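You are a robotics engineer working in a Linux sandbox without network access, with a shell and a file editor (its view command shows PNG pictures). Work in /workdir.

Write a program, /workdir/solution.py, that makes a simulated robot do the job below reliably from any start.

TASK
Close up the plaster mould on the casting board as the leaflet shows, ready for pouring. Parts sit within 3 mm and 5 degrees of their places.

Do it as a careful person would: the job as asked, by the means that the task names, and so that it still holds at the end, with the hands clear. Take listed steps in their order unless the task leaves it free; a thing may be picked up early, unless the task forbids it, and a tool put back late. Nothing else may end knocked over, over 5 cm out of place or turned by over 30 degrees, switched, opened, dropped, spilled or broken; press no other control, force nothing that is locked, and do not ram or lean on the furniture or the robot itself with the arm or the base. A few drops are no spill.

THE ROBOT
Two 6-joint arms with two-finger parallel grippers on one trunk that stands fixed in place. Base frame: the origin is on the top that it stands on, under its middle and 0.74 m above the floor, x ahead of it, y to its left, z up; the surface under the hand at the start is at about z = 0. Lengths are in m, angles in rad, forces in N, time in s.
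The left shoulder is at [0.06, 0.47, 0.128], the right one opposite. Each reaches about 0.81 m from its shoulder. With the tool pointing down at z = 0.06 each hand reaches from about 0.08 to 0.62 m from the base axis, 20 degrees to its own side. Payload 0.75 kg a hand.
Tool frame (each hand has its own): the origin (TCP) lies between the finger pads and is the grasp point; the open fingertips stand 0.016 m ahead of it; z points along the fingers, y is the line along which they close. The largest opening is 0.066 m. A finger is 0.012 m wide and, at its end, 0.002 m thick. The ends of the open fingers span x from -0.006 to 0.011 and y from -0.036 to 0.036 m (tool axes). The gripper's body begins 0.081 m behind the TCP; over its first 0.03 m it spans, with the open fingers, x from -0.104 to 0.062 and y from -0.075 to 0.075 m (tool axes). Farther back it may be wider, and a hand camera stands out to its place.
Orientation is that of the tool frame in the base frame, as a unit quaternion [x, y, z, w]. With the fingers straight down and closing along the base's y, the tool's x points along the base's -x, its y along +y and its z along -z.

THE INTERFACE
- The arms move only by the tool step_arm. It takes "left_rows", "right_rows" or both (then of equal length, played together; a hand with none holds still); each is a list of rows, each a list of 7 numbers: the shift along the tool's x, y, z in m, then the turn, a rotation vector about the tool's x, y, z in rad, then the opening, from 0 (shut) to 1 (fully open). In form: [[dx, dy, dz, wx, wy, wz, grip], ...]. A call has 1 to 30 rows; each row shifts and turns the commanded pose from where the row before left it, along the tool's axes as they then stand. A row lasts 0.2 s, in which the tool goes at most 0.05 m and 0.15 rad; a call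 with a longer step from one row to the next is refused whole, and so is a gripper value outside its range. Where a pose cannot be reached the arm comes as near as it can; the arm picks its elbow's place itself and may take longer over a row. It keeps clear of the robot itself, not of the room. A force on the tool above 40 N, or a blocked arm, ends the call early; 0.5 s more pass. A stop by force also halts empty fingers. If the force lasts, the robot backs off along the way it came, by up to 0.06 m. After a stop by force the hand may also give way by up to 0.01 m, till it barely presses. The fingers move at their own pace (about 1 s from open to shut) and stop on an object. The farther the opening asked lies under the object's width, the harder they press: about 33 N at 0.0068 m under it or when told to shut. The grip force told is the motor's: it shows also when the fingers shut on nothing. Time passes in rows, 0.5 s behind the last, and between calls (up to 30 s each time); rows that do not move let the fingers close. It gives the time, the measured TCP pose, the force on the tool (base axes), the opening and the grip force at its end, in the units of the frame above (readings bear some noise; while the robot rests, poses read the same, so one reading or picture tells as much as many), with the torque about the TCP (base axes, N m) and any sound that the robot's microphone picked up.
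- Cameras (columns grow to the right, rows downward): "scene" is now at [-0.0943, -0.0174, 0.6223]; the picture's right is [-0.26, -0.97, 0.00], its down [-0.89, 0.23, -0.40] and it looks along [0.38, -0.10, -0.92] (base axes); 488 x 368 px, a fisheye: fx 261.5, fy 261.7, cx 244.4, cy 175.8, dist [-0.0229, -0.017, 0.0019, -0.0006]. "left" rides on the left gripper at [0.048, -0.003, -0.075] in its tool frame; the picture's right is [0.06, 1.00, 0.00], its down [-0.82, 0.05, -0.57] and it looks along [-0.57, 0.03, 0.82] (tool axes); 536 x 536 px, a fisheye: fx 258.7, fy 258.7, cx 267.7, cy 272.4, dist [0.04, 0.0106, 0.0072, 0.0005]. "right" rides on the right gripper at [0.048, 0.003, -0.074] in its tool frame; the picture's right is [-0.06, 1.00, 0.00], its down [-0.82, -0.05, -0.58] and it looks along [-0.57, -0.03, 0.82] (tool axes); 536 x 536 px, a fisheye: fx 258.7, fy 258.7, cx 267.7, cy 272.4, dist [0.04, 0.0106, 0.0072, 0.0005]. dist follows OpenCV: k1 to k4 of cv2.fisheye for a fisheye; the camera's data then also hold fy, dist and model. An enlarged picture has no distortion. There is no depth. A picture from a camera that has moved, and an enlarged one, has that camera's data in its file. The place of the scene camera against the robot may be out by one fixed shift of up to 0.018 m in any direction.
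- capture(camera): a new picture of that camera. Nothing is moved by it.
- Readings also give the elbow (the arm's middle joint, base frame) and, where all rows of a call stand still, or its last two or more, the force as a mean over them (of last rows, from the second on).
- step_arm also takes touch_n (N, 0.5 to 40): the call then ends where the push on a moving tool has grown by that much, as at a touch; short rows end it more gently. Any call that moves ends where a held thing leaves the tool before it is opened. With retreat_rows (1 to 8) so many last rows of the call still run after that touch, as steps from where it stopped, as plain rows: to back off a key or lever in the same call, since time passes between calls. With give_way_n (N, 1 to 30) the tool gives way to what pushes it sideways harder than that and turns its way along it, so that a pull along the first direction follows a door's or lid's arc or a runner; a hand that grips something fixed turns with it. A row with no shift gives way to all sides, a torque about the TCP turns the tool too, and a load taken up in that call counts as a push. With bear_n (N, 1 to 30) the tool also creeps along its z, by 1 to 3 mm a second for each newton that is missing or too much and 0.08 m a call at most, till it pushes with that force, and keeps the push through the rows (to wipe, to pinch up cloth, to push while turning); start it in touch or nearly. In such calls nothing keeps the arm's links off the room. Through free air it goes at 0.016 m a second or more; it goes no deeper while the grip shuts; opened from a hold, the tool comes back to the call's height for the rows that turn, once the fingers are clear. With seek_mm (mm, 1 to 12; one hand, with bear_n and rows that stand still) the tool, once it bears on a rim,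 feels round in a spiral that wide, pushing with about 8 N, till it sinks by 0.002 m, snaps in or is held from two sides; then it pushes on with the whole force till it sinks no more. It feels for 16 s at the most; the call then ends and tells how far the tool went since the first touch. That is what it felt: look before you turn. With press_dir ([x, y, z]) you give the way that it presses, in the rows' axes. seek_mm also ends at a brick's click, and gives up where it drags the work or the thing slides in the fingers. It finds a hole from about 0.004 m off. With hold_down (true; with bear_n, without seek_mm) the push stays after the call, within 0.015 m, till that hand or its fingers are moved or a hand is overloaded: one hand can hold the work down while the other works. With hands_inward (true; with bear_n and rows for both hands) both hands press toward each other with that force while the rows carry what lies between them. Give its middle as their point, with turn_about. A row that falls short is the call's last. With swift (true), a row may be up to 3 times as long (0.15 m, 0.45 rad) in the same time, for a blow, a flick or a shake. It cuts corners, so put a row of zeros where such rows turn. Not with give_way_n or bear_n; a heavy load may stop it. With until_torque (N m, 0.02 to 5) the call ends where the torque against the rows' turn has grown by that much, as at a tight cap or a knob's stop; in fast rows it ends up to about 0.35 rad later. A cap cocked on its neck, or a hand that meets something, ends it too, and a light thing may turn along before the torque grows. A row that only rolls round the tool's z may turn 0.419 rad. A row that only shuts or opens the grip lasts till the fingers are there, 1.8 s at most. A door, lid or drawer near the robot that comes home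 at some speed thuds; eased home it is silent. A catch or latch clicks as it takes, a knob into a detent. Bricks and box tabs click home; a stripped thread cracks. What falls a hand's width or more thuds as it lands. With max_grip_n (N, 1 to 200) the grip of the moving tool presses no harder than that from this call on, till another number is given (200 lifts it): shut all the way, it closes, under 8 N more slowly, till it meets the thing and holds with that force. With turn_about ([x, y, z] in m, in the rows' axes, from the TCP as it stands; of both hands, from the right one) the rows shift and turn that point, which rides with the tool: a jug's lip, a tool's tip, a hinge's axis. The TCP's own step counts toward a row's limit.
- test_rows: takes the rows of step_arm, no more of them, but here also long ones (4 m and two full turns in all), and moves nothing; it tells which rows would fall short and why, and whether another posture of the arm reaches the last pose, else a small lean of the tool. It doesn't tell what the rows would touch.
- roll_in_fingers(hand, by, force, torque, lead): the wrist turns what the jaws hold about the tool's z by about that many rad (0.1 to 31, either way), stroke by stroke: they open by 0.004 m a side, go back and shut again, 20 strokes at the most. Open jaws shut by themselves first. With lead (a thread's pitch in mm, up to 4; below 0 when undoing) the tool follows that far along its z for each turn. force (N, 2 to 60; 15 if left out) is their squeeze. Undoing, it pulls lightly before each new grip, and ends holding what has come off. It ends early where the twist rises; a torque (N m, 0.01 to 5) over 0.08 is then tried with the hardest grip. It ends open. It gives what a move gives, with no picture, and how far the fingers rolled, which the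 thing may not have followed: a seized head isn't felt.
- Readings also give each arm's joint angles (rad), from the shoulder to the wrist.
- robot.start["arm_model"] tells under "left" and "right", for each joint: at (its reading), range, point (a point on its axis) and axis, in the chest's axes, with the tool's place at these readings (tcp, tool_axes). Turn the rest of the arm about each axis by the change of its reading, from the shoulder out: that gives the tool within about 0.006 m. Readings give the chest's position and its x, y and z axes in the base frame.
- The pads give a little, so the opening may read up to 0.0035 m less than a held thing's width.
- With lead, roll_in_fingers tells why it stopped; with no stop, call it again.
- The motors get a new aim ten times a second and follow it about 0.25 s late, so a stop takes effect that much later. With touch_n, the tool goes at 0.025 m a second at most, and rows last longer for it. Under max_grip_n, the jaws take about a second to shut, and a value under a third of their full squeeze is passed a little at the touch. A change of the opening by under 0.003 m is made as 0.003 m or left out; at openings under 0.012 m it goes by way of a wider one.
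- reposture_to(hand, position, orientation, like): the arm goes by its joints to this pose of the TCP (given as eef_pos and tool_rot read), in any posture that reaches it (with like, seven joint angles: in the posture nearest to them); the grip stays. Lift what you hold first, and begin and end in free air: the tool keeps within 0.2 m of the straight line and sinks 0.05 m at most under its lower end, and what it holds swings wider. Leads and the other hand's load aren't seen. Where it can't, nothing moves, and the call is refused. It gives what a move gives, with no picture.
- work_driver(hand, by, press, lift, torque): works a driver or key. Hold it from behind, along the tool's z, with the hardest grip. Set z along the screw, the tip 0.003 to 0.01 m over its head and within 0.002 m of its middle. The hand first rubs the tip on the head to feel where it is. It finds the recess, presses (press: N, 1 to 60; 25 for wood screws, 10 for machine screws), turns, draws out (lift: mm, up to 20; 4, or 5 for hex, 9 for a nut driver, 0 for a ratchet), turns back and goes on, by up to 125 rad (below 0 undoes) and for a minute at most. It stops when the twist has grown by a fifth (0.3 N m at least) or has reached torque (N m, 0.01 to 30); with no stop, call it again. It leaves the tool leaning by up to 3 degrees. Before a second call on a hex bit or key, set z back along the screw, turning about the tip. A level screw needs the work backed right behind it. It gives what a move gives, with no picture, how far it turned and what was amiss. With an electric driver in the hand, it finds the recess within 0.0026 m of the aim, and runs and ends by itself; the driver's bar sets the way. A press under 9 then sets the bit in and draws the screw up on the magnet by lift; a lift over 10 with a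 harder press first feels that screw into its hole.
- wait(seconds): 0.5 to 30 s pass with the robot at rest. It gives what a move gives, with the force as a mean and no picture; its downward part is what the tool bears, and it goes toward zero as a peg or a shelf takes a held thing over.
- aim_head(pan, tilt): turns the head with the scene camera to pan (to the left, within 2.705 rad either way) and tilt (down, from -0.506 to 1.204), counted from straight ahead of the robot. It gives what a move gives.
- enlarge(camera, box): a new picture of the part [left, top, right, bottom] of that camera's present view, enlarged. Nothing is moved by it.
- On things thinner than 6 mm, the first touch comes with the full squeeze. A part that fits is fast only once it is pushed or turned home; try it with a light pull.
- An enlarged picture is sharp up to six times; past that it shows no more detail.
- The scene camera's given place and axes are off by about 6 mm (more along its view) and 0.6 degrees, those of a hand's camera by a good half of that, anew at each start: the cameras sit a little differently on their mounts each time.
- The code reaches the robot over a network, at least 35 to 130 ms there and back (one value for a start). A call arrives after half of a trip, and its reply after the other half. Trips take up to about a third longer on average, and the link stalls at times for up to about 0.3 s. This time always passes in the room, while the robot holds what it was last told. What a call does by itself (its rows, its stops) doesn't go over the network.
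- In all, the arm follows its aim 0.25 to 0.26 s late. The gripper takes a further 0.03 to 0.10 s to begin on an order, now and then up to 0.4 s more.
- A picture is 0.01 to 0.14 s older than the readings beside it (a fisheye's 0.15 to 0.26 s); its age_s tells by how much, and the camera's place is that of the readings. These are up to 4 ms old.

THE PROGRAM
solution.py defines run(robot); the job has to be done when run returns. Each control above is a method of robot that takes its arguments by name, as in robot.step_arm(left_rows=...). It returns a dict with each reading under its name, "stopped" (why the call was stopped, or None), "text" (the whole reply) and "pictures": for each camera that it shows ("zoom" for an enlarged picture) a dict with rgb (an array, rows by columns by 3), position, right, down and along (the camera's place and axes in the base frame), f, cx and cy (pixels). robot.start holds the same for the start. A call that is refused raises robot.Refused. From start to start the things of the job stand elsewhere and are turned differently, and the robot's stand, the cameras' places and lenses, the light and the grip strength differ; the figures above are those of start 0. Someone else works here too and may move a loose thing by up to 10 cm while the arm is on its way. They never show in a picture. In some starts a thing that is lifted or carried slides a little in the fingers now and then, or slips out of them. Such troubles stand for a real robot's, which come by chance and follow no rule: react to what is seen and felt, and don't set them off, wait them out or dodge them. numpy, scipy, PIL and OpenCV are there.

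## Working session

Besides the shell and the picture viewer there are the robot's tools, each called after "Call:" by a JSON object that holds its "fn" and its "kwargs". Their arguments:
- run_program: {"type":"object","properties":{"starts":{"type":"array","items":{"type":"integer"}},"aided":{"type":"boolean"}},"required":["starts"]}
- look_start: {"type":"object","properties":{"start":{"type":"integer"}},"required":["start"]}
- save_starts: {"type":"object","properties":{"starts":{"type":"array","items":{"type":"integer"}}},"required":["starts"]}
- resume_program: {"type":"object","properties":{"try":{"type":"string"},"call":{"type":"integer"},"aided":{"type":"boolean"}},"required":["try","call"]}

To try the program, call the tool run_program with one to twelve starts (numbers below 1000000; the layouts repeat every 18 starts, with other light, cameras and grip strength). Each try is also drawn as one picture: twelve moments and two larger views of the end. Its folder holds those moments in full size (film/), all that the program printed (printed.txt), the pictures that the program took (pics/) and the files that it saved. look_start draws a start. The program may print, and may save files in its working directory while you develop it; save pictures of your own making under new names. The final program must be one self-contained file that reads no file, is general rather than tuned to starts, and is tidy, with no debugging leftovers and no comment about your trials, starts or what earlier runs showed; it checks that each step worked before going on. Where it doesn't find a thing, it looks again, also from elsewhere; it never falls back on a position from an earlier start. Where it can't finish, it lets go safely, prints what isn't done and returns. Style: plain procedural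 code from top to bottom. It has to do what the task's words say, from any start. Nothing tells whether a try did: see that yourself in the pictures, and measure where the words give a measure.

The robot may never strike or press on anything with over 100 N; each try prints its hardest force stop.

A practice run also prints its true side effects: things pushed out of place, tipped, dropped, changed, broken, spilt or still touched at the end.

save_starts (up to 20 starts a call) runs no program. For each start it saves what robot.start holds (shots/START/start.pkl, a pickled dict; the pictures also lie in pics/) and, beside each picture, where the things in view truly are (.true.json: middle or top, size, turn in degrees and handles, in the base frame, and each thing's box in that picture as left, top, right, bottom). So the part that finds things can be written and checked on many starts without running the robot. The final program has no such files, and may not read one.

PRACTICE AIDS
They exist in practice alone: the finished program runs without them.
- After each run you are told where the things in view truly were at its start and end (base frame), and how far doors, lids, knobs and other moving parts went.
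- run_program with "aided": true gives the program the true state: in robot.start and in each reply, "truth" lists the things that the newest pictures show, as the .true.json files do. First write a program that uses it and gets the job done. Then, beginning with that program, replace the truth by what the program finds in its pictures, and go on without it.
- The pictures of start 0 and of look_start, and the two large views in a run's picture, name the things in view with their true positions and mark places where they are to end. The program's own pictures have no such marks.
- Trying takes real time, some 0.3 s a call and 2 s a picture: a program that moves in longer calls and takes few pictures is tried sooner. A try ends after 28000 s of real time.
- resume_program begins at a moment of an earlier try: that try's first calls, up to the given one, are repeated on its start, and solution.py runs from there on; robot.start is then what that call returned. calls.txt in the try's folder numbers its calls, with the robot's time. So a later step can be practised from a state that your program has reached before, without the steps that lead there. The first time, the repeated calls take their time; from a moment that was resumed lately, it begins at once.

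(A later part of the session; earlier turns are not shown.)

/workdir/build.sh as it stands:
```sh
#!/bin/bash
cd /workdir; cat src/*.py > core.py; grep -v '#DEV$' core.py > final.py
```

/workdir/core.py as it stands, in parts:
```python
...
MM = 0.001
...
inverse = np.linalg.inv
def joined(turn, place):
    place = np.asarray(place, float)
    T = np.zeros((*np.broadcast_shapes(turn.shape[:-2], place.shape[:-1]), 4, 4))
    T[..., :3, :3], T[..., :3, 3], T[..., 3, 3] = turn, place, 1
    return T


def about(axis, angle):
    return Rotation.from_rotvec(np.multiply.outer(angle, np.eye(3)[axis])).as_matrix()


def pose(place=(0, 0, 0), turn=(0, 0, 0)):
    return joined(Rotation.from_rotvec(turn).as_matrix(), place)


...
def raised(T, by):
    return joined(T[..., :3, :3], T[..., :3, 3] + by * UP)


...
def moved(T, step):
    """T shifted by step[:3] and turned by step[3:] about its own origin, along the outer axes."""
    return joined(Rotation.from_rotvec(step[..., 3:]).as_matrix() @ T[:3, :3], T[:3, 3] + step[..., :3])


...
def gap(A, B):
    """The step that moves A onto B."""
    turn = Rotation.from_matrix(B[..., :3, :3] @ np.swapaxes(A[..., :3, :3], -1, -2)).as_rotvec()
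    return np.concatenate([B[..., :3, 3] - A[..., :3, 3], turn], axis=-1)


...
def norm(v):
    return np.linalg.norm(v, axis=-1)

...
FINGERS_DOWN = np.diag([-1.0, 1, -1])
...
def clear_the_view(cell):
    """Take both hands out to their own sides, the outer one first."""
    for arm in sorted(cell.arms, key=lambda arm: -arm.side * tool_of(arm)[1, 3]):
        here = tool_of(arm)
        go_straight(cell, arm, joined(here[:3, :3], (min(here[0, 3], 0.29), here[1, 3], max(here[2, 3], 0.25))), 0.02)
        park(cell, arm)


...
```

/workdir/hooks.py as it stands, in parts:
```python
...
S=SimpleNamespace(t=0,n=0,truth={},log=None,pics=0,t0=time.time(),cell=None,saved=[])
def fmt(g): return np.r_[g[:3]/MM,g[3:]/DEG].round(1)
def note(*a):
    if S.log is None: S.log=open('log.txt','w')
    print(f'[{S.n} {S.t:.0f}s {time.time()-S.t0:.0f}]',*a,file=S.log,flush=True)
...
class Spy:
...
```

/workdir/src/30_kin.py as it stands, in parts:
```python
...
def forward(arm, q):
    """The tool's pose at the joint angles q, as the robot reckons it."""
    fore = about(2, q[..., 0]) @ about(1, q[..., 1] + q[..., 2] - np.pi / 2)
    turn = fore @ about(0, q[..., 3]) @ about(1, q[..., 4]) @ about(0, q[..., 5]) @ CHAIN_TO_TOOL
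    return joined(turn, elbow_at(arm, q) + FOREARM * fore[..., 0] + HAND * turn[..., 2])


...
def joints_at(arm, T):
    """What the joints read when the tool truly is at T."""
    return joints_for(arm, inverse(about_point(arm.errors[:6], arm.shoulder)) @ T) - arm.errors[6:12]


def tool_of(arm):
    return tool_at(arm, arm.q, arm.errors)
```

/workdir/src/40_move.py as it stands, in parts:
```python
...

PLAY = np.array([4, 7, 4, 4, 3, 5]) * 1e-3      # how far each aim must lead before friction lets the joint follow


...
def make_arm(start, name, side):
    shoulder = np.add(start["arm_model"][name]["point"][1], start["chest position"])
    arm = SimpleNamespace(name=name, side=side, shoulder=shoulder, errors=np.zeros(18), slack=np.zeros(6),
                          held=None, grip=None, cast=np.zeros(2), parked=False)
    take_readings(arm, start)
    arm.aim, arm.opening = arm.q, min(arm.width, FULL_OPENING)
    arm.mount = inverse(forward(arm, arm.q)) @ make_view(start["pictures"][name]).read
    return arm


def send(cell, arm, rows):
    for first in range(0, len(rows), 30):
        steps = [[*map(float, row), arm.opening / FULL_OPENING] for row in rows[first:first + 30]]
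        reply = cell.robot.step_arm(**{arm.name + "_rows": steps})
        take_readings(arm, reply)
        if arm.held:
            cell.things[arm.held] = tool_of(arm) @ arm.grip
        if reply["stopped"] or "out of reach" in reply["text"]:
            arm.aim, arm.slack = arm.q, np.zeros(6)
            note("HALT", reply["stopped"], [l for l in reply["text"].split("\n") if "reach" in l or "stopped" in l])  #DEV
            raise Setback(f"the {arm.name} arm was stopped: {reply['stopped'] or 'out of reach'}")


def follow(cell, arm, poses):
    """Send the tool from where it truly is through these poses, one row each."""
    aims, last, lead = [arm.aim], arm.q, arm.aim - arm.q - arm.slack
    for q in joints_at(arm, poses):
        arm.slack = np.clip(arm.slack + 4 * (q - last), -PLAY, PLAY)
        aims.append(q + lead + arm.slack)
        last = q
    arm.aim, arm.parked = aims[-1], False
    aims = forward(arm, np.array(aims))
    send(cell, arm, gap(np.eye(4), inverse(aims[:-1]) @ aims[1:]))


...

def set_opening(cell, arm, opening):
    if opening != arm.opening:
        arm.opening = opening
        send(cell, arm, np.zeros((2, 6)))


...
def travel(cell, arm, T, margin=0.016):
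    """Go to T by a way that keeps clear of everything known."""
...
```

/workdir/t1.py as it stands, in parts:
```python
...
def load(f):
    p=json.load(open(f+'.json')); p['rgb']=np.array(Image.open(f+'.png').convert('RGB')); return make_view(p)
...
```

View /workdir/tmp/a.png

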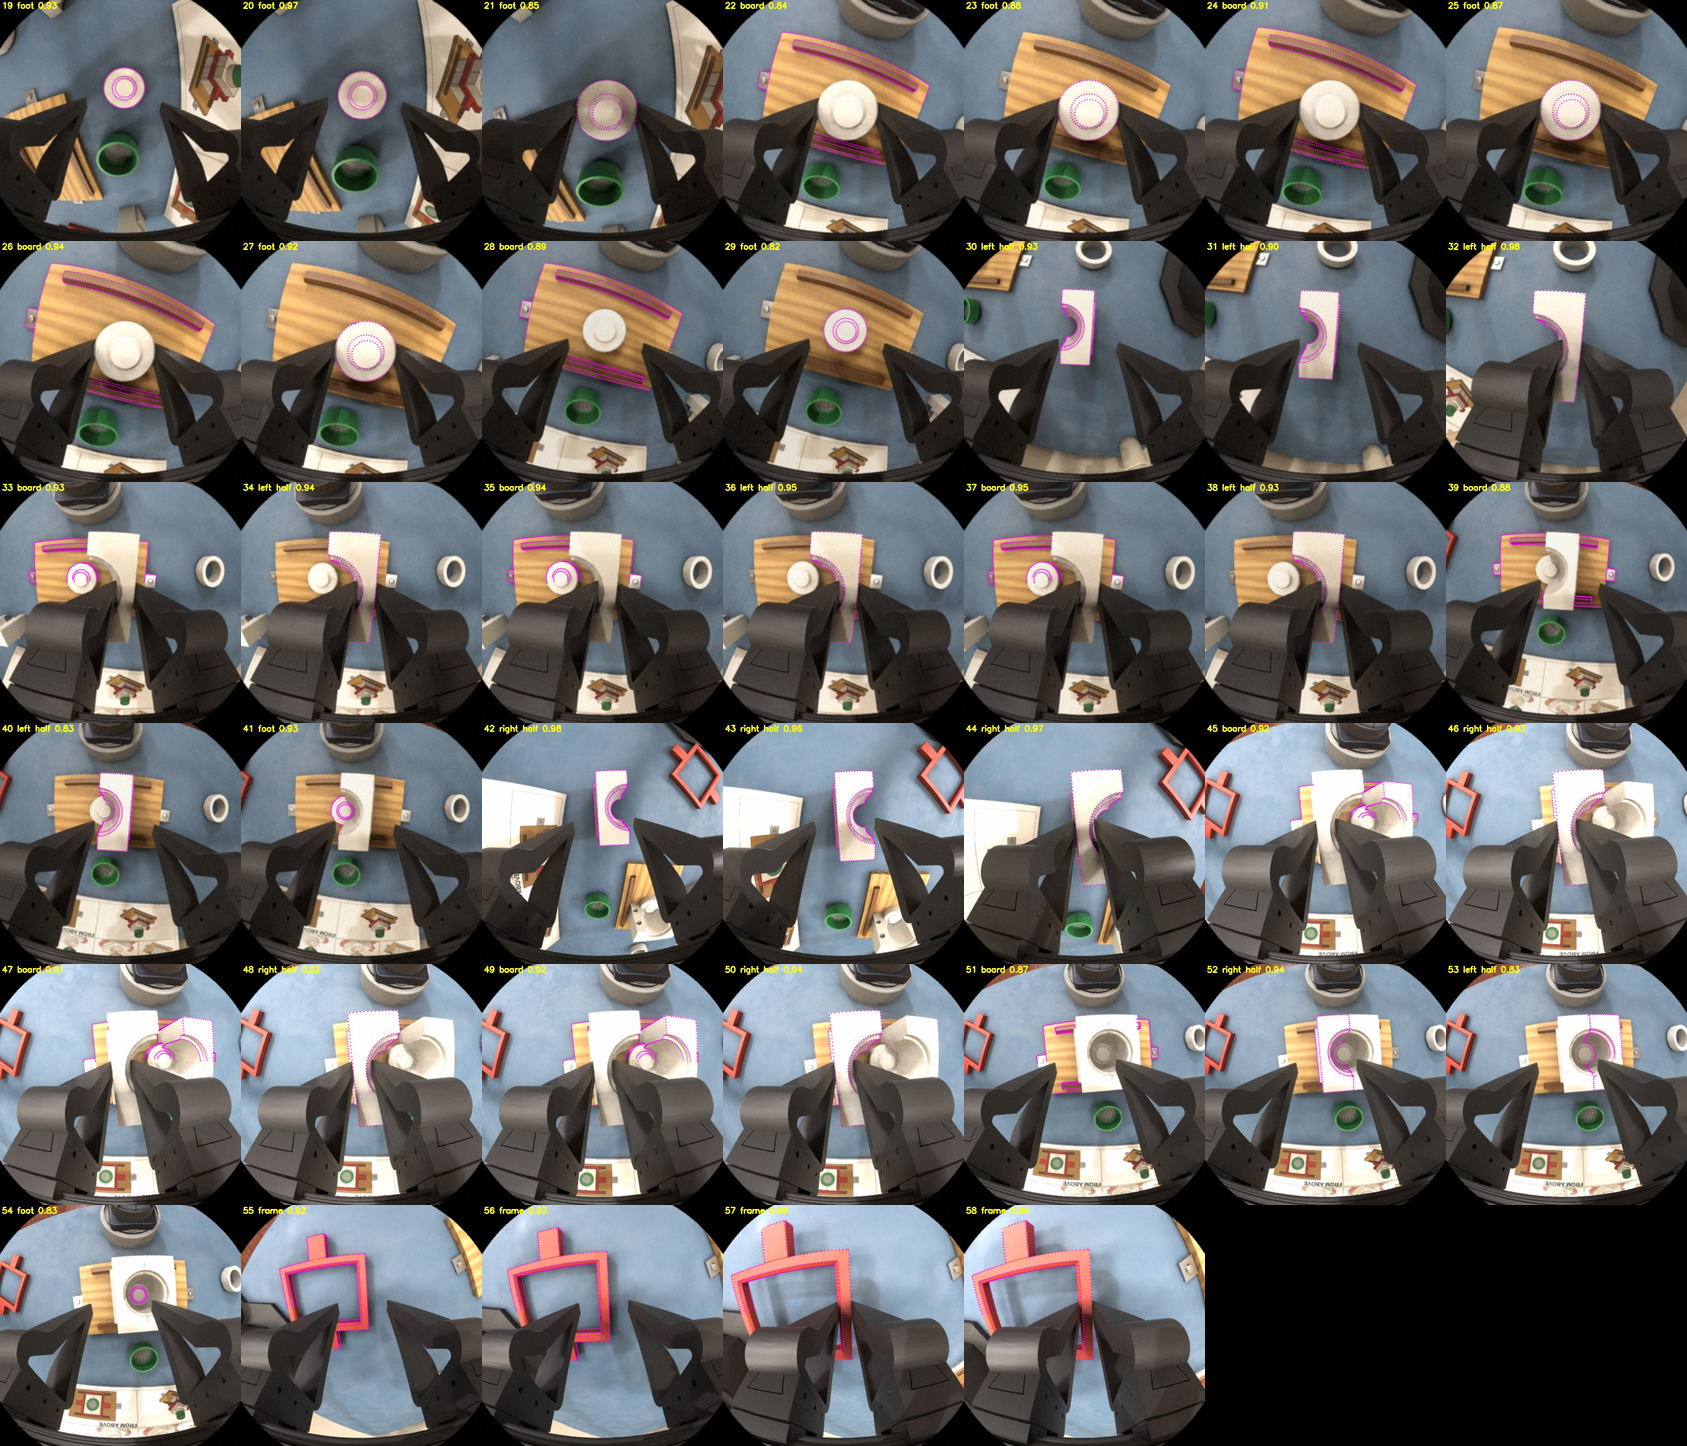

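```bash
cd /workdir && python3 - <<'E'
import pickle,numpy as np
O=pickle.load(open('runs/011_start4/fr.pkl','rb'))
for h,sg in (('left',1),('right',-1)):
  for j in range(6):
    D=[o for o in O if o['h']==h and o['j']==j]
    c=np.array([o['cmd'] for o in D]); q=np.array([np.array(o['a'])[[0,1,3,4,5,6]]*[-sg,1,1,-sg,1,-sg] for o in D]); c0=c[-1]
    print(h[0],j,'lag',' '.join(f'{x:3.0f}' for x in (c-q)[:,j]*1000), '| others sd',(np.diff(q,axis=0).std(0)*1000).round(1))
E
```

```text
l 0 lag   4   6   6   6   5   5   4   4   6   6   2   0  -2  -2  -4  -6  -8  -6  -3  -5  -4  -4  -6  -6  -6  -3  -3  -5  -4  -2   0   2   4   6   8   8   6   5   7   7 | others sd [2.2 0.5 0.8 1.5 2.5 0.5]
l 1 lag -10  -8  -6  -8  -6  -5  -3  -3  -8  -8 -10 -12 -16 -18 -20 -22 -24 -26 -28 -30 -30 -32 -34 -36 -34 -35 -33 -32 -34 -36 -34 -32 -28 -26 -24 -22 -20 -18 -16 -14 | others sd [0.3 1.8 0.9 0.6 3.7 0.3]
l 2 lag   5   7   9   6   8  10   8  10  12  11   9   7   5   3   1   1  -0  -0  -2   1  -1  -3  -0  -2  -2   1   3   6   4   2   4   6   1   3   5   7   4   6   3   3 | others sd [0.3 0.6 2.7 0.5 3.3 0.2]
l 3 lag -13 -10  -7 -14  -9 -11 -10 -17 -12  -9 -14 -15 -20 -20 -20 -19 -21 -21 -22 -24 -22 -21 -19 -19 -21 -22 -22 -22 -20 -21 -16 -11 -10 -15 -10 -14 -12  -9 -15 -13 | others sd [0.3 0.6 0.6 5.5 2.5 0.2]
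l 4 lag   2   2  -4   1  -1   4   2   5   2  -4 -10 -14  -7  -6 -10 -13   1  -4  -9   2  -3  -8  -4  -2  -5   2  -3   1  -4  -1   4   1   6   2  -2   7   3  -1   2   0 | others sd [0.  0.9 1.2 1.4 7.4 0.2]
l 5 lag   7  12  13  11  11  11  16   3   7  12   7   2  -3  -1  -3  -8   3   0  -2  -2  -2   0  -3  -4  -4  -4  -2  -7  -7  -8  -3   2   7   7  12  15   9   6  11  14 | others sd [0.  0.3 0.4 1.5 3.1 5.6]
r 0 lag  -3  -3  -1   1   1   3   2   2   2   2  -0  -2  -4  -6  -8 -10 -10  -7  -9  -7  -9  -9  -8  -8  -8  -9  -5  -6  -8 -10  -8  -4  -2  -0   2   2   3   5   5   3 | others sd [2.  0.4 0.8 1.2 2.6 0.7]
r 1 lag -12 -10 -10  -8  -6  -9  -7  -7  -5  -8 -10 -12 -14 -16 -18 -20 -22 -24 -26 -28 -30 -32 -32 -34 -36 -29 -31 -33 -34 -36 -32 -30 -28 -24 -22 -20 -18 -16 -14 -12 | others sd [0.3 2.  0.8 0.8 2.7 0.2]
r 2 lag  -4  -2  -5  -3  -4  -2  -0  -0  -3  -5  -7  -9  -6  -6  -8  -3  -1  -3  -5  -4  -6  -6  -8  -8  -5  -4  -8 -11 -12 -10  -8  -6  -4  -9 -10  -8  -8  -6  -4  -2 | others sd [0.  0.4 2.8 1.  3.2 0. ]
r 3 lag  23  25  19  24  26  26  19  24  25  25  20  15  19  14  21  16  19  14  22  17  20  15  19  14  20  15  18  13  14  19  21  24  24  25  25  25  24  24  26  25 | others sd [0.  0.5 1.  6.2 2.7 0. ]
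r 4 lag   5   7   7   5   6   8   4   5   5   5  -2  -7   0  -5   3  -2  -4   3   0  -3   2  -3  -6  -2   2  -3   0  -5   1  -4   6   8   9  11  10  10   8   3   8   2 | others sd [0.5 0.  0.5 0.9 6.4 0. ]
r 5 lag   2   5   6   1   6   9  -0   2   7   3  -2  -7 -10 -12 -17  -4  -9 -14  -5 -10 -10 -13   1  -4  -6 -11  -7 -12 -17  -6  -1   4   2   7   8   8  -3  -0   5  10 | others sd [0.6 0.  0.5 2.2 2.1 7.2]
```

```bash
cd /workdir && python3 - <<'E'
s=open('src/40_move.py').read()
s=s.replace('''PLAY = np.array([4, 7, 4, 4, 3, 5]) * 1e-3      # how far each aim must lead before friction lets the joint follow
''','''PLAY = np.array([5.5, 12, 3, 4, 2, 6]) * 1e-3       # how far an aim must lead before friction lets the joint follow
JITTER = np.array([1.2, 1.5, 1.8, 3, 4, 4]) * 1e-3  # joint errors too small to be worth turning back for
GAIN = 0.4
''')
s=s.replace('''errors=np.zeros(18), slack=np.zeros(6),
                          held=None''','''errors=np.zeros(18),
                          sag=np.zeros(6), slack=np.zeros(6), held=None''')
s=s.replace("arm.aim, arm.slack = arm.q, np.zeros(6)\n","arm.aim, arm.sag, arm.slack = arm.q, np.zeros(6), np.zeros(6)\n")
i=s.index('def follow'); j=s.index('def set_opening')
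s=s[:i]+'''def follow(cell, arm, poses, free=True):
    """Send the tool through these true poses, one row each. In free air, learn from where it ends."""
    aims, start, last = [arm.aim], arm.q, arm.q
    for q in joints_at(arm, poses):
        moving = np.abs(q - last) > JITTER
        arm.slack, last = np.where(moving, np.sign(q - last) * PLAY, arm.slack), np.where(moving, q, last)
        aims.append(q + arm.sag + arm.slack)
    arm.aim, arm.parked = aims[-1], False
    aims = forward(arm, np.array(aims))
    send(cell, arm, gap(np.eye(4), inverse(aims[:-1]) @ aims[1:]))
    trace(arm, start, q)  #DEV
    if free:
        stuck, far = np.abs(arm.q - start) < 5e-4, np.abs(arm.q - start).max() > 0.08
        arm.sag = arm.sag + (q - arm.q) * np.where(far | stuck & (np.abs(q - arm.q) > JITTER), 1, GAIN)


def go_straight(cell, arm, T, stride=0.012, free=True):
    step = gap(tool_of(arm), T)
    n = 1 + int(max(norm(step[:3]) / stride, norm(step[3:]) / 0.07))
    follow(cell, arm, moved(tool_of(arm), np.outer(np.arange(1, n + 1) / n, step)), free)


def settle(cell, arm, T, within=MM, tries=8):
    """Go to T through free air, correcting until the readings agree with it."""
    for _ in range(tries):
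        miss = gap(tool_of(arm), T)
        if abs(miss[2]) < 1.5 * within and norm(miss[:2]) < within and norm(miss[3:]) < 10 * within:
            break
        go_straight(cell, arm, T)
    note("settled", _, fmt(gap(tool_of(arm), T)))  #DEV


'''+s[j:]
open('src/40_move.py','w').write(s)
E
cat >> hooks.py <<'E'
def trace(arm,start,goal):
    with open('trace.txt','a') as f: print(S.n,arm.side,int(bool(arm.held)),*np.r_[start,goal,arm.aim,arm.q,arm.slack].round(5),file=f)
core.trace=trace
E
./build.sh; cp solution.py main_dev.py; cat > solution.py <<'E'
import sys; sys.path.insert(0,'/workdir')
from hooks import *
def run(robot):
    robot=Spy(robot)
    cell = SimpleNamespace(robot=robot, things={"stand": np.eye(4)}, seated=[], head_error=np.eye(4),
                           arms=[make_arm(robot.start, "left", 1), make_arm(robot.start, "right", -1)])
    clear_the_view(cell); rng=np.random.default_rng(0)
    arm=cell.arms[0]; T0=joined(about(1,.3)@FINGERS_DOWN,(.14,.02,.11)); travel(cell,arm,T0)
    P0=core.PLAY.copy(); J0=core.JITTER.copy()
    for tag,P,J,G in (('base',P0,J0,.4),('g.25',P0,J0,.25),('g.7',P0,J0,.7),('p4=0',P0*[1,1,1,1,0,1],J0,.4),('p2,4=0',P0*[1,1,0,0,0,1],J0,.4),('J2',P0,J0*1.7,.4)):
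        core.PLAY,core.JITTER,core.GAIN=P,J,G; A=[];B=[]
        for k in range(8):
            go_straight(cell,arm,raised(T0,.025)); go_straight(cell,arm,raised(T0,.018))
            T=pose(np.r_[rng.normal(size=2)*.002,0])@T0; a=[];b=[]
            for h in (.009,.004,.003,.003,.003):
                go_straight(cell,arm,raised(T,h)); a.append(gap(raised(T,h),tool_of(arm))[:3])
            for h in (.001,-.001,-.003,-.007):
                go_straight(cell,arm,raised(T,h),free=False); b.append(gap(raised(T,h),tool_of(arm))[:3])
            A.append(a);B.append(b)
        A=np.array(A)*1000;B=np.array(B)*1000
        print(tag,'settle xy',np.sqrt((A[...,:2]**2).sum(2).mean(0)).round(1),'z',A[...,2].std(0).round(1),'descend xy',np.sqrt((B[...,:2]**2).sum(2).mean(0)).round(1),'z',B[...,2].mean(0).round(1),'x,y',np.sqrt((B[...,:2]**2).mean((0,1))).round(2))
E
```

```text
(no output)
```

Call:
{"fn": "run_program", "kwargs": {"starts": [4,22,10], "aided": true}}

```text
start 4: the program ran to its end; ended at 480 s after 533 calls; force stops 0; side effects: none; picture: runs/014_start4/film.png
truly, at the start (base frame, m): plaster foot piece middle [0.282, 0.087, 0.011], turned -97.0 degrees; mould half middle [0.249, -0.194, 0.039], turned 7.0 degrees; mould half middle [0.24, 0.248, 0.039], turned 104.0 degrees; red keeper frame middle [0.068, -0.295, 0.007], turned 146.0 degrees; pouring collar middle [0.105, 0.23, 0.013], turned 78.0 degrees; green cup sieve middle [0.256, 0.004, 0.017], turned 96.0 degrees; slip-cast beaker middle [0.52, 0.49, 0.048], turned -90.0 degrees; plaster mould leaflet middle [0.445, -0.021, 0.133], turned -97.0 degrees
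truly, at the end (base frame, m): plaster foot piece middle [0.282, 0.087, 0.011], turned -97.0 degrees; mould half middle [0.249, -0.194, 0.039], turned 7.0 degrees; mould half middle [0.24, 0.248, 0.039], turned 104.0 degrees; red keeper frame middle [0.068, -0.295, 0.007], turned 146.0 degrees; pouring collar middle [0.105, 0.23, 0.013], turned 78.0 degrees; green cup sieve middle [0.256, 0.004, 0.017], turned 96.0 degrees; plaster mould leaflet middle [0.445, -0.021, 0.133], turned -97.0 degrees
base settle xy [2.6 1.7 1.4 1.5 1.7] z [0.8 0.8 1.  1.4 1.2] descend xy [1.3 1.2 1.5 1.9] z [-0.3  0.5  1.6  2.3] x,y [0.8  1.25]
g.25 settle xy [2.7 2.4 1.8 1.3 2.1] z [1.5 1.  0.9 0.5 1.4] descend xy [1.  1.2 0.9 1.2] z [-0.2  0.4 -0.1  0.4] x,y [0.7  0.82]
g.7 settle xy [2.7 1.2 1.1 1.1 1.2] z [1.2 1.1 0.7 0.5 0.7] descend xy [1.5 1.4 1.8 1.8] z [0.6 1.4 1.9 2.2] x,y [1.04 1.3 ]
p4=0 settle xy [1.8 1.2 0.9 1.3 0.9] z [1.  0.8 1.  0.7 0.8] descend xy [1.1 1.6 1.1 1.7] z [0.8 1.1 1.4 2.6] x,y [0.8  1.18]
p2,4=0 settle xy [2.5 2.1 1.1 1.2 1.6] z [1.6 0.6 0.9 1.1 2. ] descend xy [1.3 0.9 1.4 1.9] z [0.  0.8 1.6 2. ] x,y [0.94 1.1 ]
J2 settle xy [2.7 1.6 1.5 1.1 1.2] z [1.7 1.3 1.5 2.  1.6] descend xy [1.  1.1 1.3 1.5] z [0.5 0.4 0.7 1.4] x,y [0.65 1.06]

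start 22: the program ran to its end; ended at 476 s after 533 calls; force stops 0; side effects: none; picture: runs/014_start22/film.png
truly, at the start (base frame, m): plaster foot piece middle [0.282, 0.087, 0.011], turned -97.0 degrees; mould half middle [0.249, -0.194, 0.039], turned 7.0 degrees; mould half middle [0.239, 0.248, 0.039], turned 104.0 degrees; red keeper frame middle [0.068, -0.295, 0.007], turned 146.0 degrees; pouring collar middle [0.104, 0.23, 0.013], turned 78.0 degrees; green cup sieve middle [0.256, 0.004, 0.017], turned 96.0 degrees; plaster mould leaflet middle [0.445, -0.021, 0.133], turned -97.0 degrees; slip-cast beaker middle [0.52, 0.49, 0.048], turned -90.0 degrees
truly, at the end (base frame, m): plaster foot piece middle [0.282, 0.087, 0.011], turned -97.0 degrees; mould half middle [0.249, -0.194, 0.039], turned 7.0 degrees; mould half middle [0.239, 0.248, 0.039], turned 104.0 degrees; red keeper frame middle [0.068, -0.295, 0.007], turned 146.0 degrees; pouring collar middle [0.104, 0.23, 0.013], turned 78.0 degrees; green cup sieve middle [0.256, 0.004, 0.017], turned 96.0 degrees; plaster mould leaflet middle [0.445, -0.021, 0.133], turned -97.0 degrees
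base settle xy [2.2 1.5 1.4 1.6 1.3] z [1.2 0.5 0.7 0.7 0.5] descend xy [1.2 1.2 1.2 1.2] z [0.5 0.7 1.4 0.9] x,y [0.91 0.78]
g.25 settle xy [2.3 2.2 1.4 0.9 1.1] z [1.2 1.2 0.8 0.9 0.9] descend xy [0.9 1.1 1.1 1.2] z [0.5 0.2 0.7 1. ] x,y [0.75 0.78]
g.7 settle xy [2.3 0.8 1.5 1.3 1.3] z [1.3 0.7 0.8 0.4 0.7] descend xy [1.7 1.7 2.1 2.2] z [1.2 1.4 1.8 2.7] x,y [1.26 1.46]
p4=0 settle xy [1.8 1.3 0.8 0.6 1.3] z [0.8 0.7 0.3 0.9 1.3] descend xy [1.  0.9 1.1 0.6] z [0.5 0.5 0.5 0.8] x,y [0.77 0.45]
p2,4=0 settle xy [2.5 1.7 1.3 1.  0.8] z [1.4 0.8 0.7 0.5 0.8] descend xy [0.9 0.8 0.7 0.9] z [0.4 0.7 0.8 1.3] x,y [0.66 0.54]
J2 settle xy [2.5 1.5 1.2 1.  0.9] z [0.8 1.6 1.4 0.9 0.5] descend xy [1.  1.1 1.2 1.1] z [0.4 1.  1.3 1.5] x,y [0.74 0.84]

start 10: the program ran to its end; ended at 458 s after 533 calls; force stops 0; side effects: none; picture: runs/014_start10/film.png
truly, at the start (base frame, m): plaster foot piece middle [0.274, 0.454, 0.011], turned -73.0 degrees; mould half middle [0.209, -0.274, 0.039], turned -131.0 degrees; mould half middle [0.113, 0.207, 0.039], turned -117.0 degrees; red keeper frame middle [0.041, -0.247, 0.007], turned -109.0 degrees; pouring collar middle [0.269, 0.328, 0.013], turned -128.0 degrees; green cup sieve middle [0.178, 0.299, 0.017], turned 161.0 degrees; slip-cast beaker middle [0.52, 0.49, 0.048], turned -90.0 degrees; plaster mould leaflet middle [0.419, -0.044, 0.133], turned -87.0 degrees
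truly, at the end (base frame, m): plaster foot piece middle [0.274, 0.454, 0.011], turned -73.0 degrees; mould half middle [0.209, -0.274, 0.039], turned -131.0 degrees; mould half middle [0.113, 0.207, 0.039], turned -117.0 degrees; red keeper frame middle [0.041, -0.247, 0.007], turned -109.0 degrees; pouring collar middle [0.269, 0.328, 0.013], turned -128.0 degrees; green cup sieve middle [0.178, 0.299, 0.017], turned 161.0 degrees; plaster mould leaflet middle [0.419, -0.044, 0.133], turned -87.0 degrees
base settle xy [2.9 2.1 1.5 0.9 1.5] z [0.6 0.7 0.8 0.9 1. ] descend xy [0.9 1.1 1.3 1.4] z [0.6 0.9 1.  1.5] x,y [0.64 0.99]
g.25 settle xy [2.8 2.4 2.1 1.3 1.2] z [1.4 0.6 0.8 1.1 1.4] descend xy [1.3 1.3 1.3 1.4] z [1.  1.  0.9 1.5] x,y [0.84 1.  ]
g.7 settle xy [2.7 1.  1.1 1.4 1. ] z [1.3 1.2 1.  0.7 0.7] descend xy [1.5 1.6 1.9 1.8] z [0.2 1.  1.4 1.9] x,y [0.87 1.51]
p4=0 settle xy [1.7 1.1 1.  1.2 0.7] z [1.9 1.  1.1 0.7 1. ] descend xy [0.8 1.2 1.2 1.6] z [0.9 0.3 0.3 1.5] x,y [0.76 0.98]
p2,4=0 settle xy [2.7 1.4 1.4 1.  1.1] z [1.5 1.2 1.1 0.7 1. ] descend xy [1.5 1.  1.2 1.7] z [-1.   0.5  1.5  1.8] x,y [0.91 1.05]
J2 settle xy [2.1 1.6 1.4 1.2 1.1] z [1.5 0.9 0.9 1.4 1.1] descend xy [1.8 2.  1.9 2. ] z [1.1 2.  2.  2.5] x,y [1.04 1.61]
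```

```bash
cd /workdir && ls && cat build.sh && wc -l src/*.py && cat src/00_head.py src/10_shapes.py src/15_hand.py
```

```text
__pycache__
build.sh
c1.py
c2.py
core.py
core_old.py
dev.py
final.py
geo.py
hooks.py
m1.py
m2.py
m3.py
m4.py
m5.py
m6.py
main_dev.py
mont.py
pics
runs
shots
solution.py
src
start0
t1.py
tmp
viz.py
#!/bin/bash
cd /workdir; cat src/*.py > core.py; grep -v '#DEV$' core.py > final.py
   87 src/00_head.py
  150 src/10_shapes.py
   41 src/15_hand.py
  241 src/20_vision.py
   63 src/30_kin.py
  176 src/40_move.py
  193 src/50_look.py
  117 src/60_plan.py
  121 src/70_handle.py
   25 src/90_run.py
 1214 total
"""Close up the plaster mould: foot piece, left half, right half, keeper frame, collar, sieve.

The head camera finds the things on the table. Each arm then measures its own errors against the
board with its hand camera, which also guides every grasp, guides every placing and checks the result.
"""
from types import SimpleNamespace

import cv2
import numpy as np
from scipy.optimize import least_squares
from scipy.spatial.transform import Rotation

MM = 0.001
DEG = np.pi / 180
UP = np.array([0.0, 0.0, 1.0])


class Setback(Exception):
    """Something went wrong that a fresh look and another attempt may put right."""


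# ---------------------------------------------------------------- poses (4 x 4, single or stacked)

inverse = np.linalg.inv


def joined(turn, place):
    place = np.asarray(place, float)
    T = np.zeros((*np.broadcast_shapes(turn.shape[:-2], place.shape[:-1]), 4, 4))
    T[..., :3, :3], T[..., :3, 3], T[..., 3, 3] = turn, place, 1
    return T


def about(axis, angle):
    return Rotation.from_rotvec(np.multiply.outer(angle, np.eye(3)[axis])).as_matrix()


def pose(place=(0, 0, 0), turn=(0, 0, 0)):
    return joined(Rotation.from_rotvec(turn).as_matrix(), place)


def upright(x, y, z=0.0, yaw=0.0):
    return joined(about(2, yaw), (x, y, z))


def carried(T, points):
    return points @ T[:3, :3].T + T[:3, 3]


def raised(T, by):
    return joined(T[..., :3, :3], T[..., :3, 3] + by * UP)


def backed(T, by):
    return joined(T[..., :3, :3], T[..., :3, 3] - by * T[..., :3, 2])


def moved(T, step):
    """T shifted by step[:3] and turned by step[3:] about its own origin, along the outer axes."""
    return joined(Rotation.from_rotvec(step[..., 3:]).as_matrix() @ T[:3, :3], T[:3, 3] + step[..., :3])


def about_point(step, pivot):
    """The motion that turns by step[3:] about the pivot and shifts by step[:3]."""
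    return moved(pose(pivot), step) @ pose(-pivot)


def gap(A, B):
    """The step that moves A onto B."""
    turn = Rotation.from_matrix(B[..., :3, :3] @ np.swapaxes(A[..., :3, :3], -1, -2)).as_rotvec()
    return np.concatenate([B[..., :3, 3] - A[..., :3, 3], turn], axis=-1)


def yaw_of(T):
    return np.arctan2(T[..., 1, 0] - T[..., 0, 1], T[..., 0, 0] + T[..., 1, 1])


def tilt_of(T):
    return np.arccos(np.clip(T[2, 2], -1, 1))


def wrapped(angle):
    return (angle + np.pi) % (2 * np.pi) - np.pi


def norm(v):
    return np.linalg.norm(v, axis=-1)

# ---------------------------------------------------------------- shapes (drawn in mm)

def line(a, b):
    a, b = np.array(a, float), np.array(b, float)
    n = max(1, round(norm(b - a) / 2.5))
    along = (np.arange(n)[:, None] + 0.5) / n
    return np.c_[(a + along * (b - a)) * MM, np.tile((b - a) / norm(b - a), (n, 1))]


def chain(*corners):
    return np.vstack([line(a, b) for a, b in zip(corners, corners[1:])])


def oblong(x0, x1, y0, y1, z):
    return chain((x0, y0, z), (x1, y0, z), (x1, y1, z), (x0, y1, z), (x0, y0, z))


def block(x0, x1, y0, y1, z0, z1):
    posts = [line((x, y, z0), (x, y, z1)) for x in (x0, x1) for y in (y0, y1)]
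    return np.vstack([oblong(x0, x1, y0, y1, z0), oblong(x0, x1, y0, y1, z1), *posts])


def arc(radius, z, reach=np.pi):
    n = max(16, round(radius * reach))
    a = ((np.arange(n) + 0.5) / n * 2 - 1) * reach
    return np.c_[radius * MM * np.cos(a), radius * MM * np.sin(a), np.full(n, z * MM), -np.sin(a), np.cos(a), 0 * a]


def off_box(x, y, z, x0, x1, y0, y1, z0, z1):
    """How far points lie outside a box; below 0 inside."""
    flat = np.maximum(np.maximum(x0 - x, x - x1), np.maximum(y0 - y, y - y1))
    return np.maximum(flat, np.maximum(z0 - z, z - z1))


def off_drum(r, z, radius, z0, z1):
    return np.maximum(r - radius, np.maximum(z0 - z, z - z1))


def off_board(x, y, z):
    x, y = np.abs(x), np.abs(y)
    rails = np.maximum(off_box(x, y, z, 45, 55.2, -99, 75.2, 0, 21.4), 0.6 * (z - 21.4) - 0.8 * (x - 48))
    plate = np.minimum(off_box(x, y, z, -99, 65, -99, 100, 0, 12), off_box(x, y, z, -99, 11.6, -99, 122, 0, 4))
    return np.minimum(np.minimum(plate, rails), off_drum(np.hypot(x, y), z, np.minimum(6, 25.4 - z), 0, 21.4))


def off_half(x, y, z):
    r = np.hypot(x, y)
    body = np.minimum(off_box(x, y, z, 0, 36, -44, 44, 0, 78), off_box(x, y, z, 0, 42, -40, 40, 0, 41.5))
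    bore = np.interp(z, (18.5, 18.6, 29.5, 70.9, 71), (25, 17.5, 22, 23.8, 27))
    return np.maximum(body, bore - r)


def off_frame(x, y, z):
    x, y = np.abs(x), np.abs(y)
    window = np.minimum(36.6 - x, 44.6 - y) + np.maximum(np.abs(z - 7) - 4.5, 0)
    bars = np.maximum(off_box(x, y, z, -99, 46.6, -99, 54.6, 0, 14), window)
    return np.minimum(bars, off_box(x, y, z, 42, 76, -99, 10.6, 0, 14))


def off_foot(x, y, z):
    r = np.hypot(x, y)
    drum = np.minimum(off_drum(r, z, np.minimum(24, 41 - z), 0, 18), off_drum(r, z, np.minimum(14, 32.5 - z), 0, 22))
    return np.maximum(drum, -off_drum(r, z, 6.5, -9, 11))


def off_collar(x, y, z):
    r = np.hypot(x, y)
    drum = np.minimum(off_drum(r, z, 29, 6.5, 26), off_drum(r, z, np.minimum(26, 24.5 + z), 0, 26))
    return np.maximum(drum, np.maximum(20.4, z - 3.6) - r)


def off_sieve(x, y, z):
    r = np.hypot(x, y)
    drum = np.minimum(off_drum(r, z, 27, 8, 34), off_drum(r, z, np.minimum(19.5, 18 + z), 0, 34))
    return np.maximum(drum, -off_drum(r, z, 24, 11, 99))


def off_leaflet(x, y, z):
    return np.maximum(off_box(x, y, z, 0, 188, -210, 210, 0, 265), 0.514 * z - 0.857 * x)


def off_stand(x, y, z):
    """The head's pole and the feet of the two arms."""
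    pole = np.minimum(off_drum(np.hypot(x, y), z, 50, 0, 60), off_drum(np.hypot(x + 0.3 * (z - 60), y), z, 32, 0, 600))
    r = np.hypot(x - 60, np.abs(y) - 470)
    return np.minimum(pole, np.minimum(off_drum(r, z, 108, 0, 22), off_drum(r, z, 78, 0, 160)))


def board_edges():
    edges = [block(-65, 65, -100, 100, 0, 12), arc(6, 12), arc(4, 21.4)]
    for s in (1, -1):
        section = [(45 * s, 12), (45 * s, 17.4), (48 * s, 21.4), (55.2 * s, 21.4), (55.2 * s, 12)]
        edges += [line((x, -75.2, z), (x, 75.2, z)) for x, z in section]
        edges += [chain(*[(x, y, z) for x, z in section + section[:1]]) for y in (-75.2, 75.2)]
        edges.append(chain((-11.6, 100 * s, 4), (-11.6, 122 * s, 4), (11.6, 122 * s, 4), (11.6, 100 * s, 4)))
    return np.vstack(edges)


def half_edges():
    section = [(44, 0), (25, 0), (25, 18.5), (17.5, 18.5), (22, 29.5), (23.8, 71), (27, 71), (27, 78), (44, 78)]
    edges = [line((36, -44, 78), (36, 44, 78)), block(36, 42, -40, 40, 0, 41.5)]
    edges += [arc(r, z, np.pi / 2) for r, z in ((25, 0), (17.5, 18.5), (23.8, 71), (27, 78))]
    for s in (1, -1):
        edges.append(chain(*[(0, s * y, z) for y, z in section + section[:1]]))
        edges.append(chain((0, 44 * s, 0), (36, 44 * s, 0), (36, 44 * s, 78), (0, 44 * s, 78)))
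    return np.vstack(edges)


def frame_edges():
    edges = [block(-46.6, 46.6, -54.6, 54.6, 0, 14), oblong(-39.1, 39.1, -47.1, 47.1, 14),
             oblong(-36.6, 36.6, -44.6, 44.6, 11.5), oblong(-36.6, 36.6, -44.6, 44.6, 2.5),
             block(46.6, 76, -10.6, 10.6, 0, 14), block(-76, -46.6, -10.6, 10.6, 0, 14)]
    edges = np.vstack(edges)
    seam = (np.abs(np.abs(edges[:, 0]) - 46.6 * MM) < 1e-6) & (np.abs(edges[:, 1]) < 10.5 * MM)
    return edges[~seam]


def make_shape(off, edges, colour, low, high, drums=(), yaws=(0,)):
    """A solid: distance function, sharp edges, round walls, colour, skin points and the yaws that look unlike."""
    low, high = np.array(low, float), np.array(high, float)
    cloud = np.random.default_rng(0).uniform(low, high, (60000, 3))
    skin = cloud[np.abs(off(*cloud.T) + 0.8) < 0.8][:400] * MM
    return SimpleNamespace(
        off=lambda p: off(p[..., 0] / MM, p[..., 1] / MM, p[..., 2] / MM) * MM,
        edges=np.vstack(edges), drums=drums, colour=colour, skin=skin, yaws=np.array(yaws) * DEG,
        middle=(low + high) / 2 * MM, radius=norm(high - low) / 2 * MM, round=len(yaws) == 1)


SHAPES = {
    "board": make_shape(off_board, [board_edges()], "wood", (-65, -122, 0), (65, 122, 22), [(6, 12, 19.4)],
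                        range(-90, 90, 6)),
    "foot": make_shape(off_foot, [arc(24, 0), arc(24, 17), arc(14, 18), arc(10.5, 22)], "white",
                       (-24, -24, 0), (24, 24, 22), [(24, 0, 17)]),
    "half": make_shape(off_half, [half_edges()], "white", (0, -44, 0), (42, 44, 78), (), range(0, 360, 10)),
    "frame": make_shape(off_frame, [frame_edges()], "red", (-76, -55, 0), (76, 55, 14), (), range(0, 180, 6)),
    "collar": make_shape(off_collar, [arc(29, 26), arc(29, 6.5), arc(22.4, 26), arc(20.4, 24), arc(20.4, 0), arc(26, 1.5)],
                         "white", (-29, -29, 0), (29, 29, 26), [(29, 6.5, 26)]),
    "sieve": make_shape(off_sieve, [arc(27, 34), arc(24, 34), arc(27, 8), arc(18, 11.2)], "green",
                        (-27, -27, 0), (27, 27, 34), [(27, 8, 34)]),
    "beaker": make_shape(lambda x, y, z: off_drum(np.hypot(x, y), z, 34.4, 0, 95), [arc(35, 95), arc(30.5, 95)], "white",
                         (-35, -35, 0), (35, 35, 95), [(34.5, 60, 95)]),
    "leaflet": make_shape(off_leaflet, [chain((0, -210, 0), (0, 210, 0), (159, 210, 265), (159, -210, 265), (0, -210, 0))],
                          "white", (0, -210, 0), (188, 210, 265), (), range(-40, 41, 4)),
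    "stand": SimpleNamespace(off=lambda p: off_stand(*np.moveaxis(p, -1, 0) / MM) * MM, middle=np.zeros(3), radius=0.7),
}


def shape_of(name):
    return SHAPES[name.split()[-1]]

def off_fingers(x, y, z, opening):
    back = 16 - z
    y = np.abs(y) - opening / 2
    wide = np.abs(x - 2.5) - np.minimum(5.5 + 0.37 * back, 32)
    thick = np.maximum(np.minimum(0.09 * back, 4) - y, y - np.minimum(1.5 + 0.4 * back, 27))
    return np.maximum(np.maximum(0.94 * wide, 0.93 * thick), np.maximum(-back, back - 96))


def finger_shape(opening):
    """The fingers and their slide as something that hides other things from the hand's camera."""
    def off(p):
        x, y, z = p[..., 0] / MM, p[..., 1] / MM, p[..., 2] / MM
        return (np.minimum(off_fingers(x, y, z, opening / MM), off_box(x, y, z, -20, 24, -77, 77, -100, -78)) - 1.2) * MM
    return SimpleNamespace(off=off, middle=np.array([0, 0, -0.05]), radius=0.1)


def fingertip_shape(opening):
    """The edges of the fingertips that the hand's camera sees."""
    y = opening / MM / 2
    edges = [part for s in (1, -1) for part in (
        np.repeat(line((7.66, s * y, 16), (-2.66, s * y, 16)), 3, axis=0),
        line((-2.66, s * y, 16), (-16.24, s * (y + 3.76), -24)),
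        line((7.66, s * (y + 1.3), 16), (15, s * (y + 6.75), -9)))]
    return SimpleNamespace(edges=np.vstack(edges), drums=(), skin=np.zeros((0, 3)), middle=np.zeros(3), radius=0,
                           off=lambda p: np.ones(p.shape[:-1]))


def hand_points(opening):
    """Points on the fingers and the gripper's body, each with the radius that it stands for."""
    points = []
    for back in (0.5, 4, 8, 13, 19, 26, 34, 44, 56, 66, 80):
        wide, inner, outer = min(5.5 + 0.37 * back, 32), min(0.09 * back, 4), min(1.5 + 0.4 * back, 27)
        points += [(2.5 + a * wide, s * (opening / MM / 2 + y), 16 - back, 0)
                   for a in (-1, 0, 1) for s in (1, -1) for y in (inner, outer)]
    points += [(x, y, -88, 13) for x in (-6, 16) for y in np.linspace(-66, 66, 7)]
    points += [(52, 0, -80, 14), (38, 0, -86, 8), (-45, 0, -122, 20), (-10, 0, -120, 34)]
    points += [(x, y, z, 17) for x, z in ((-93, -110), (-72, -120)) for y in (-9, 9)]
    points += [(0, 0, z, 36) for z in (-150, -175, -200)]
    return np.array(points) * MM
```

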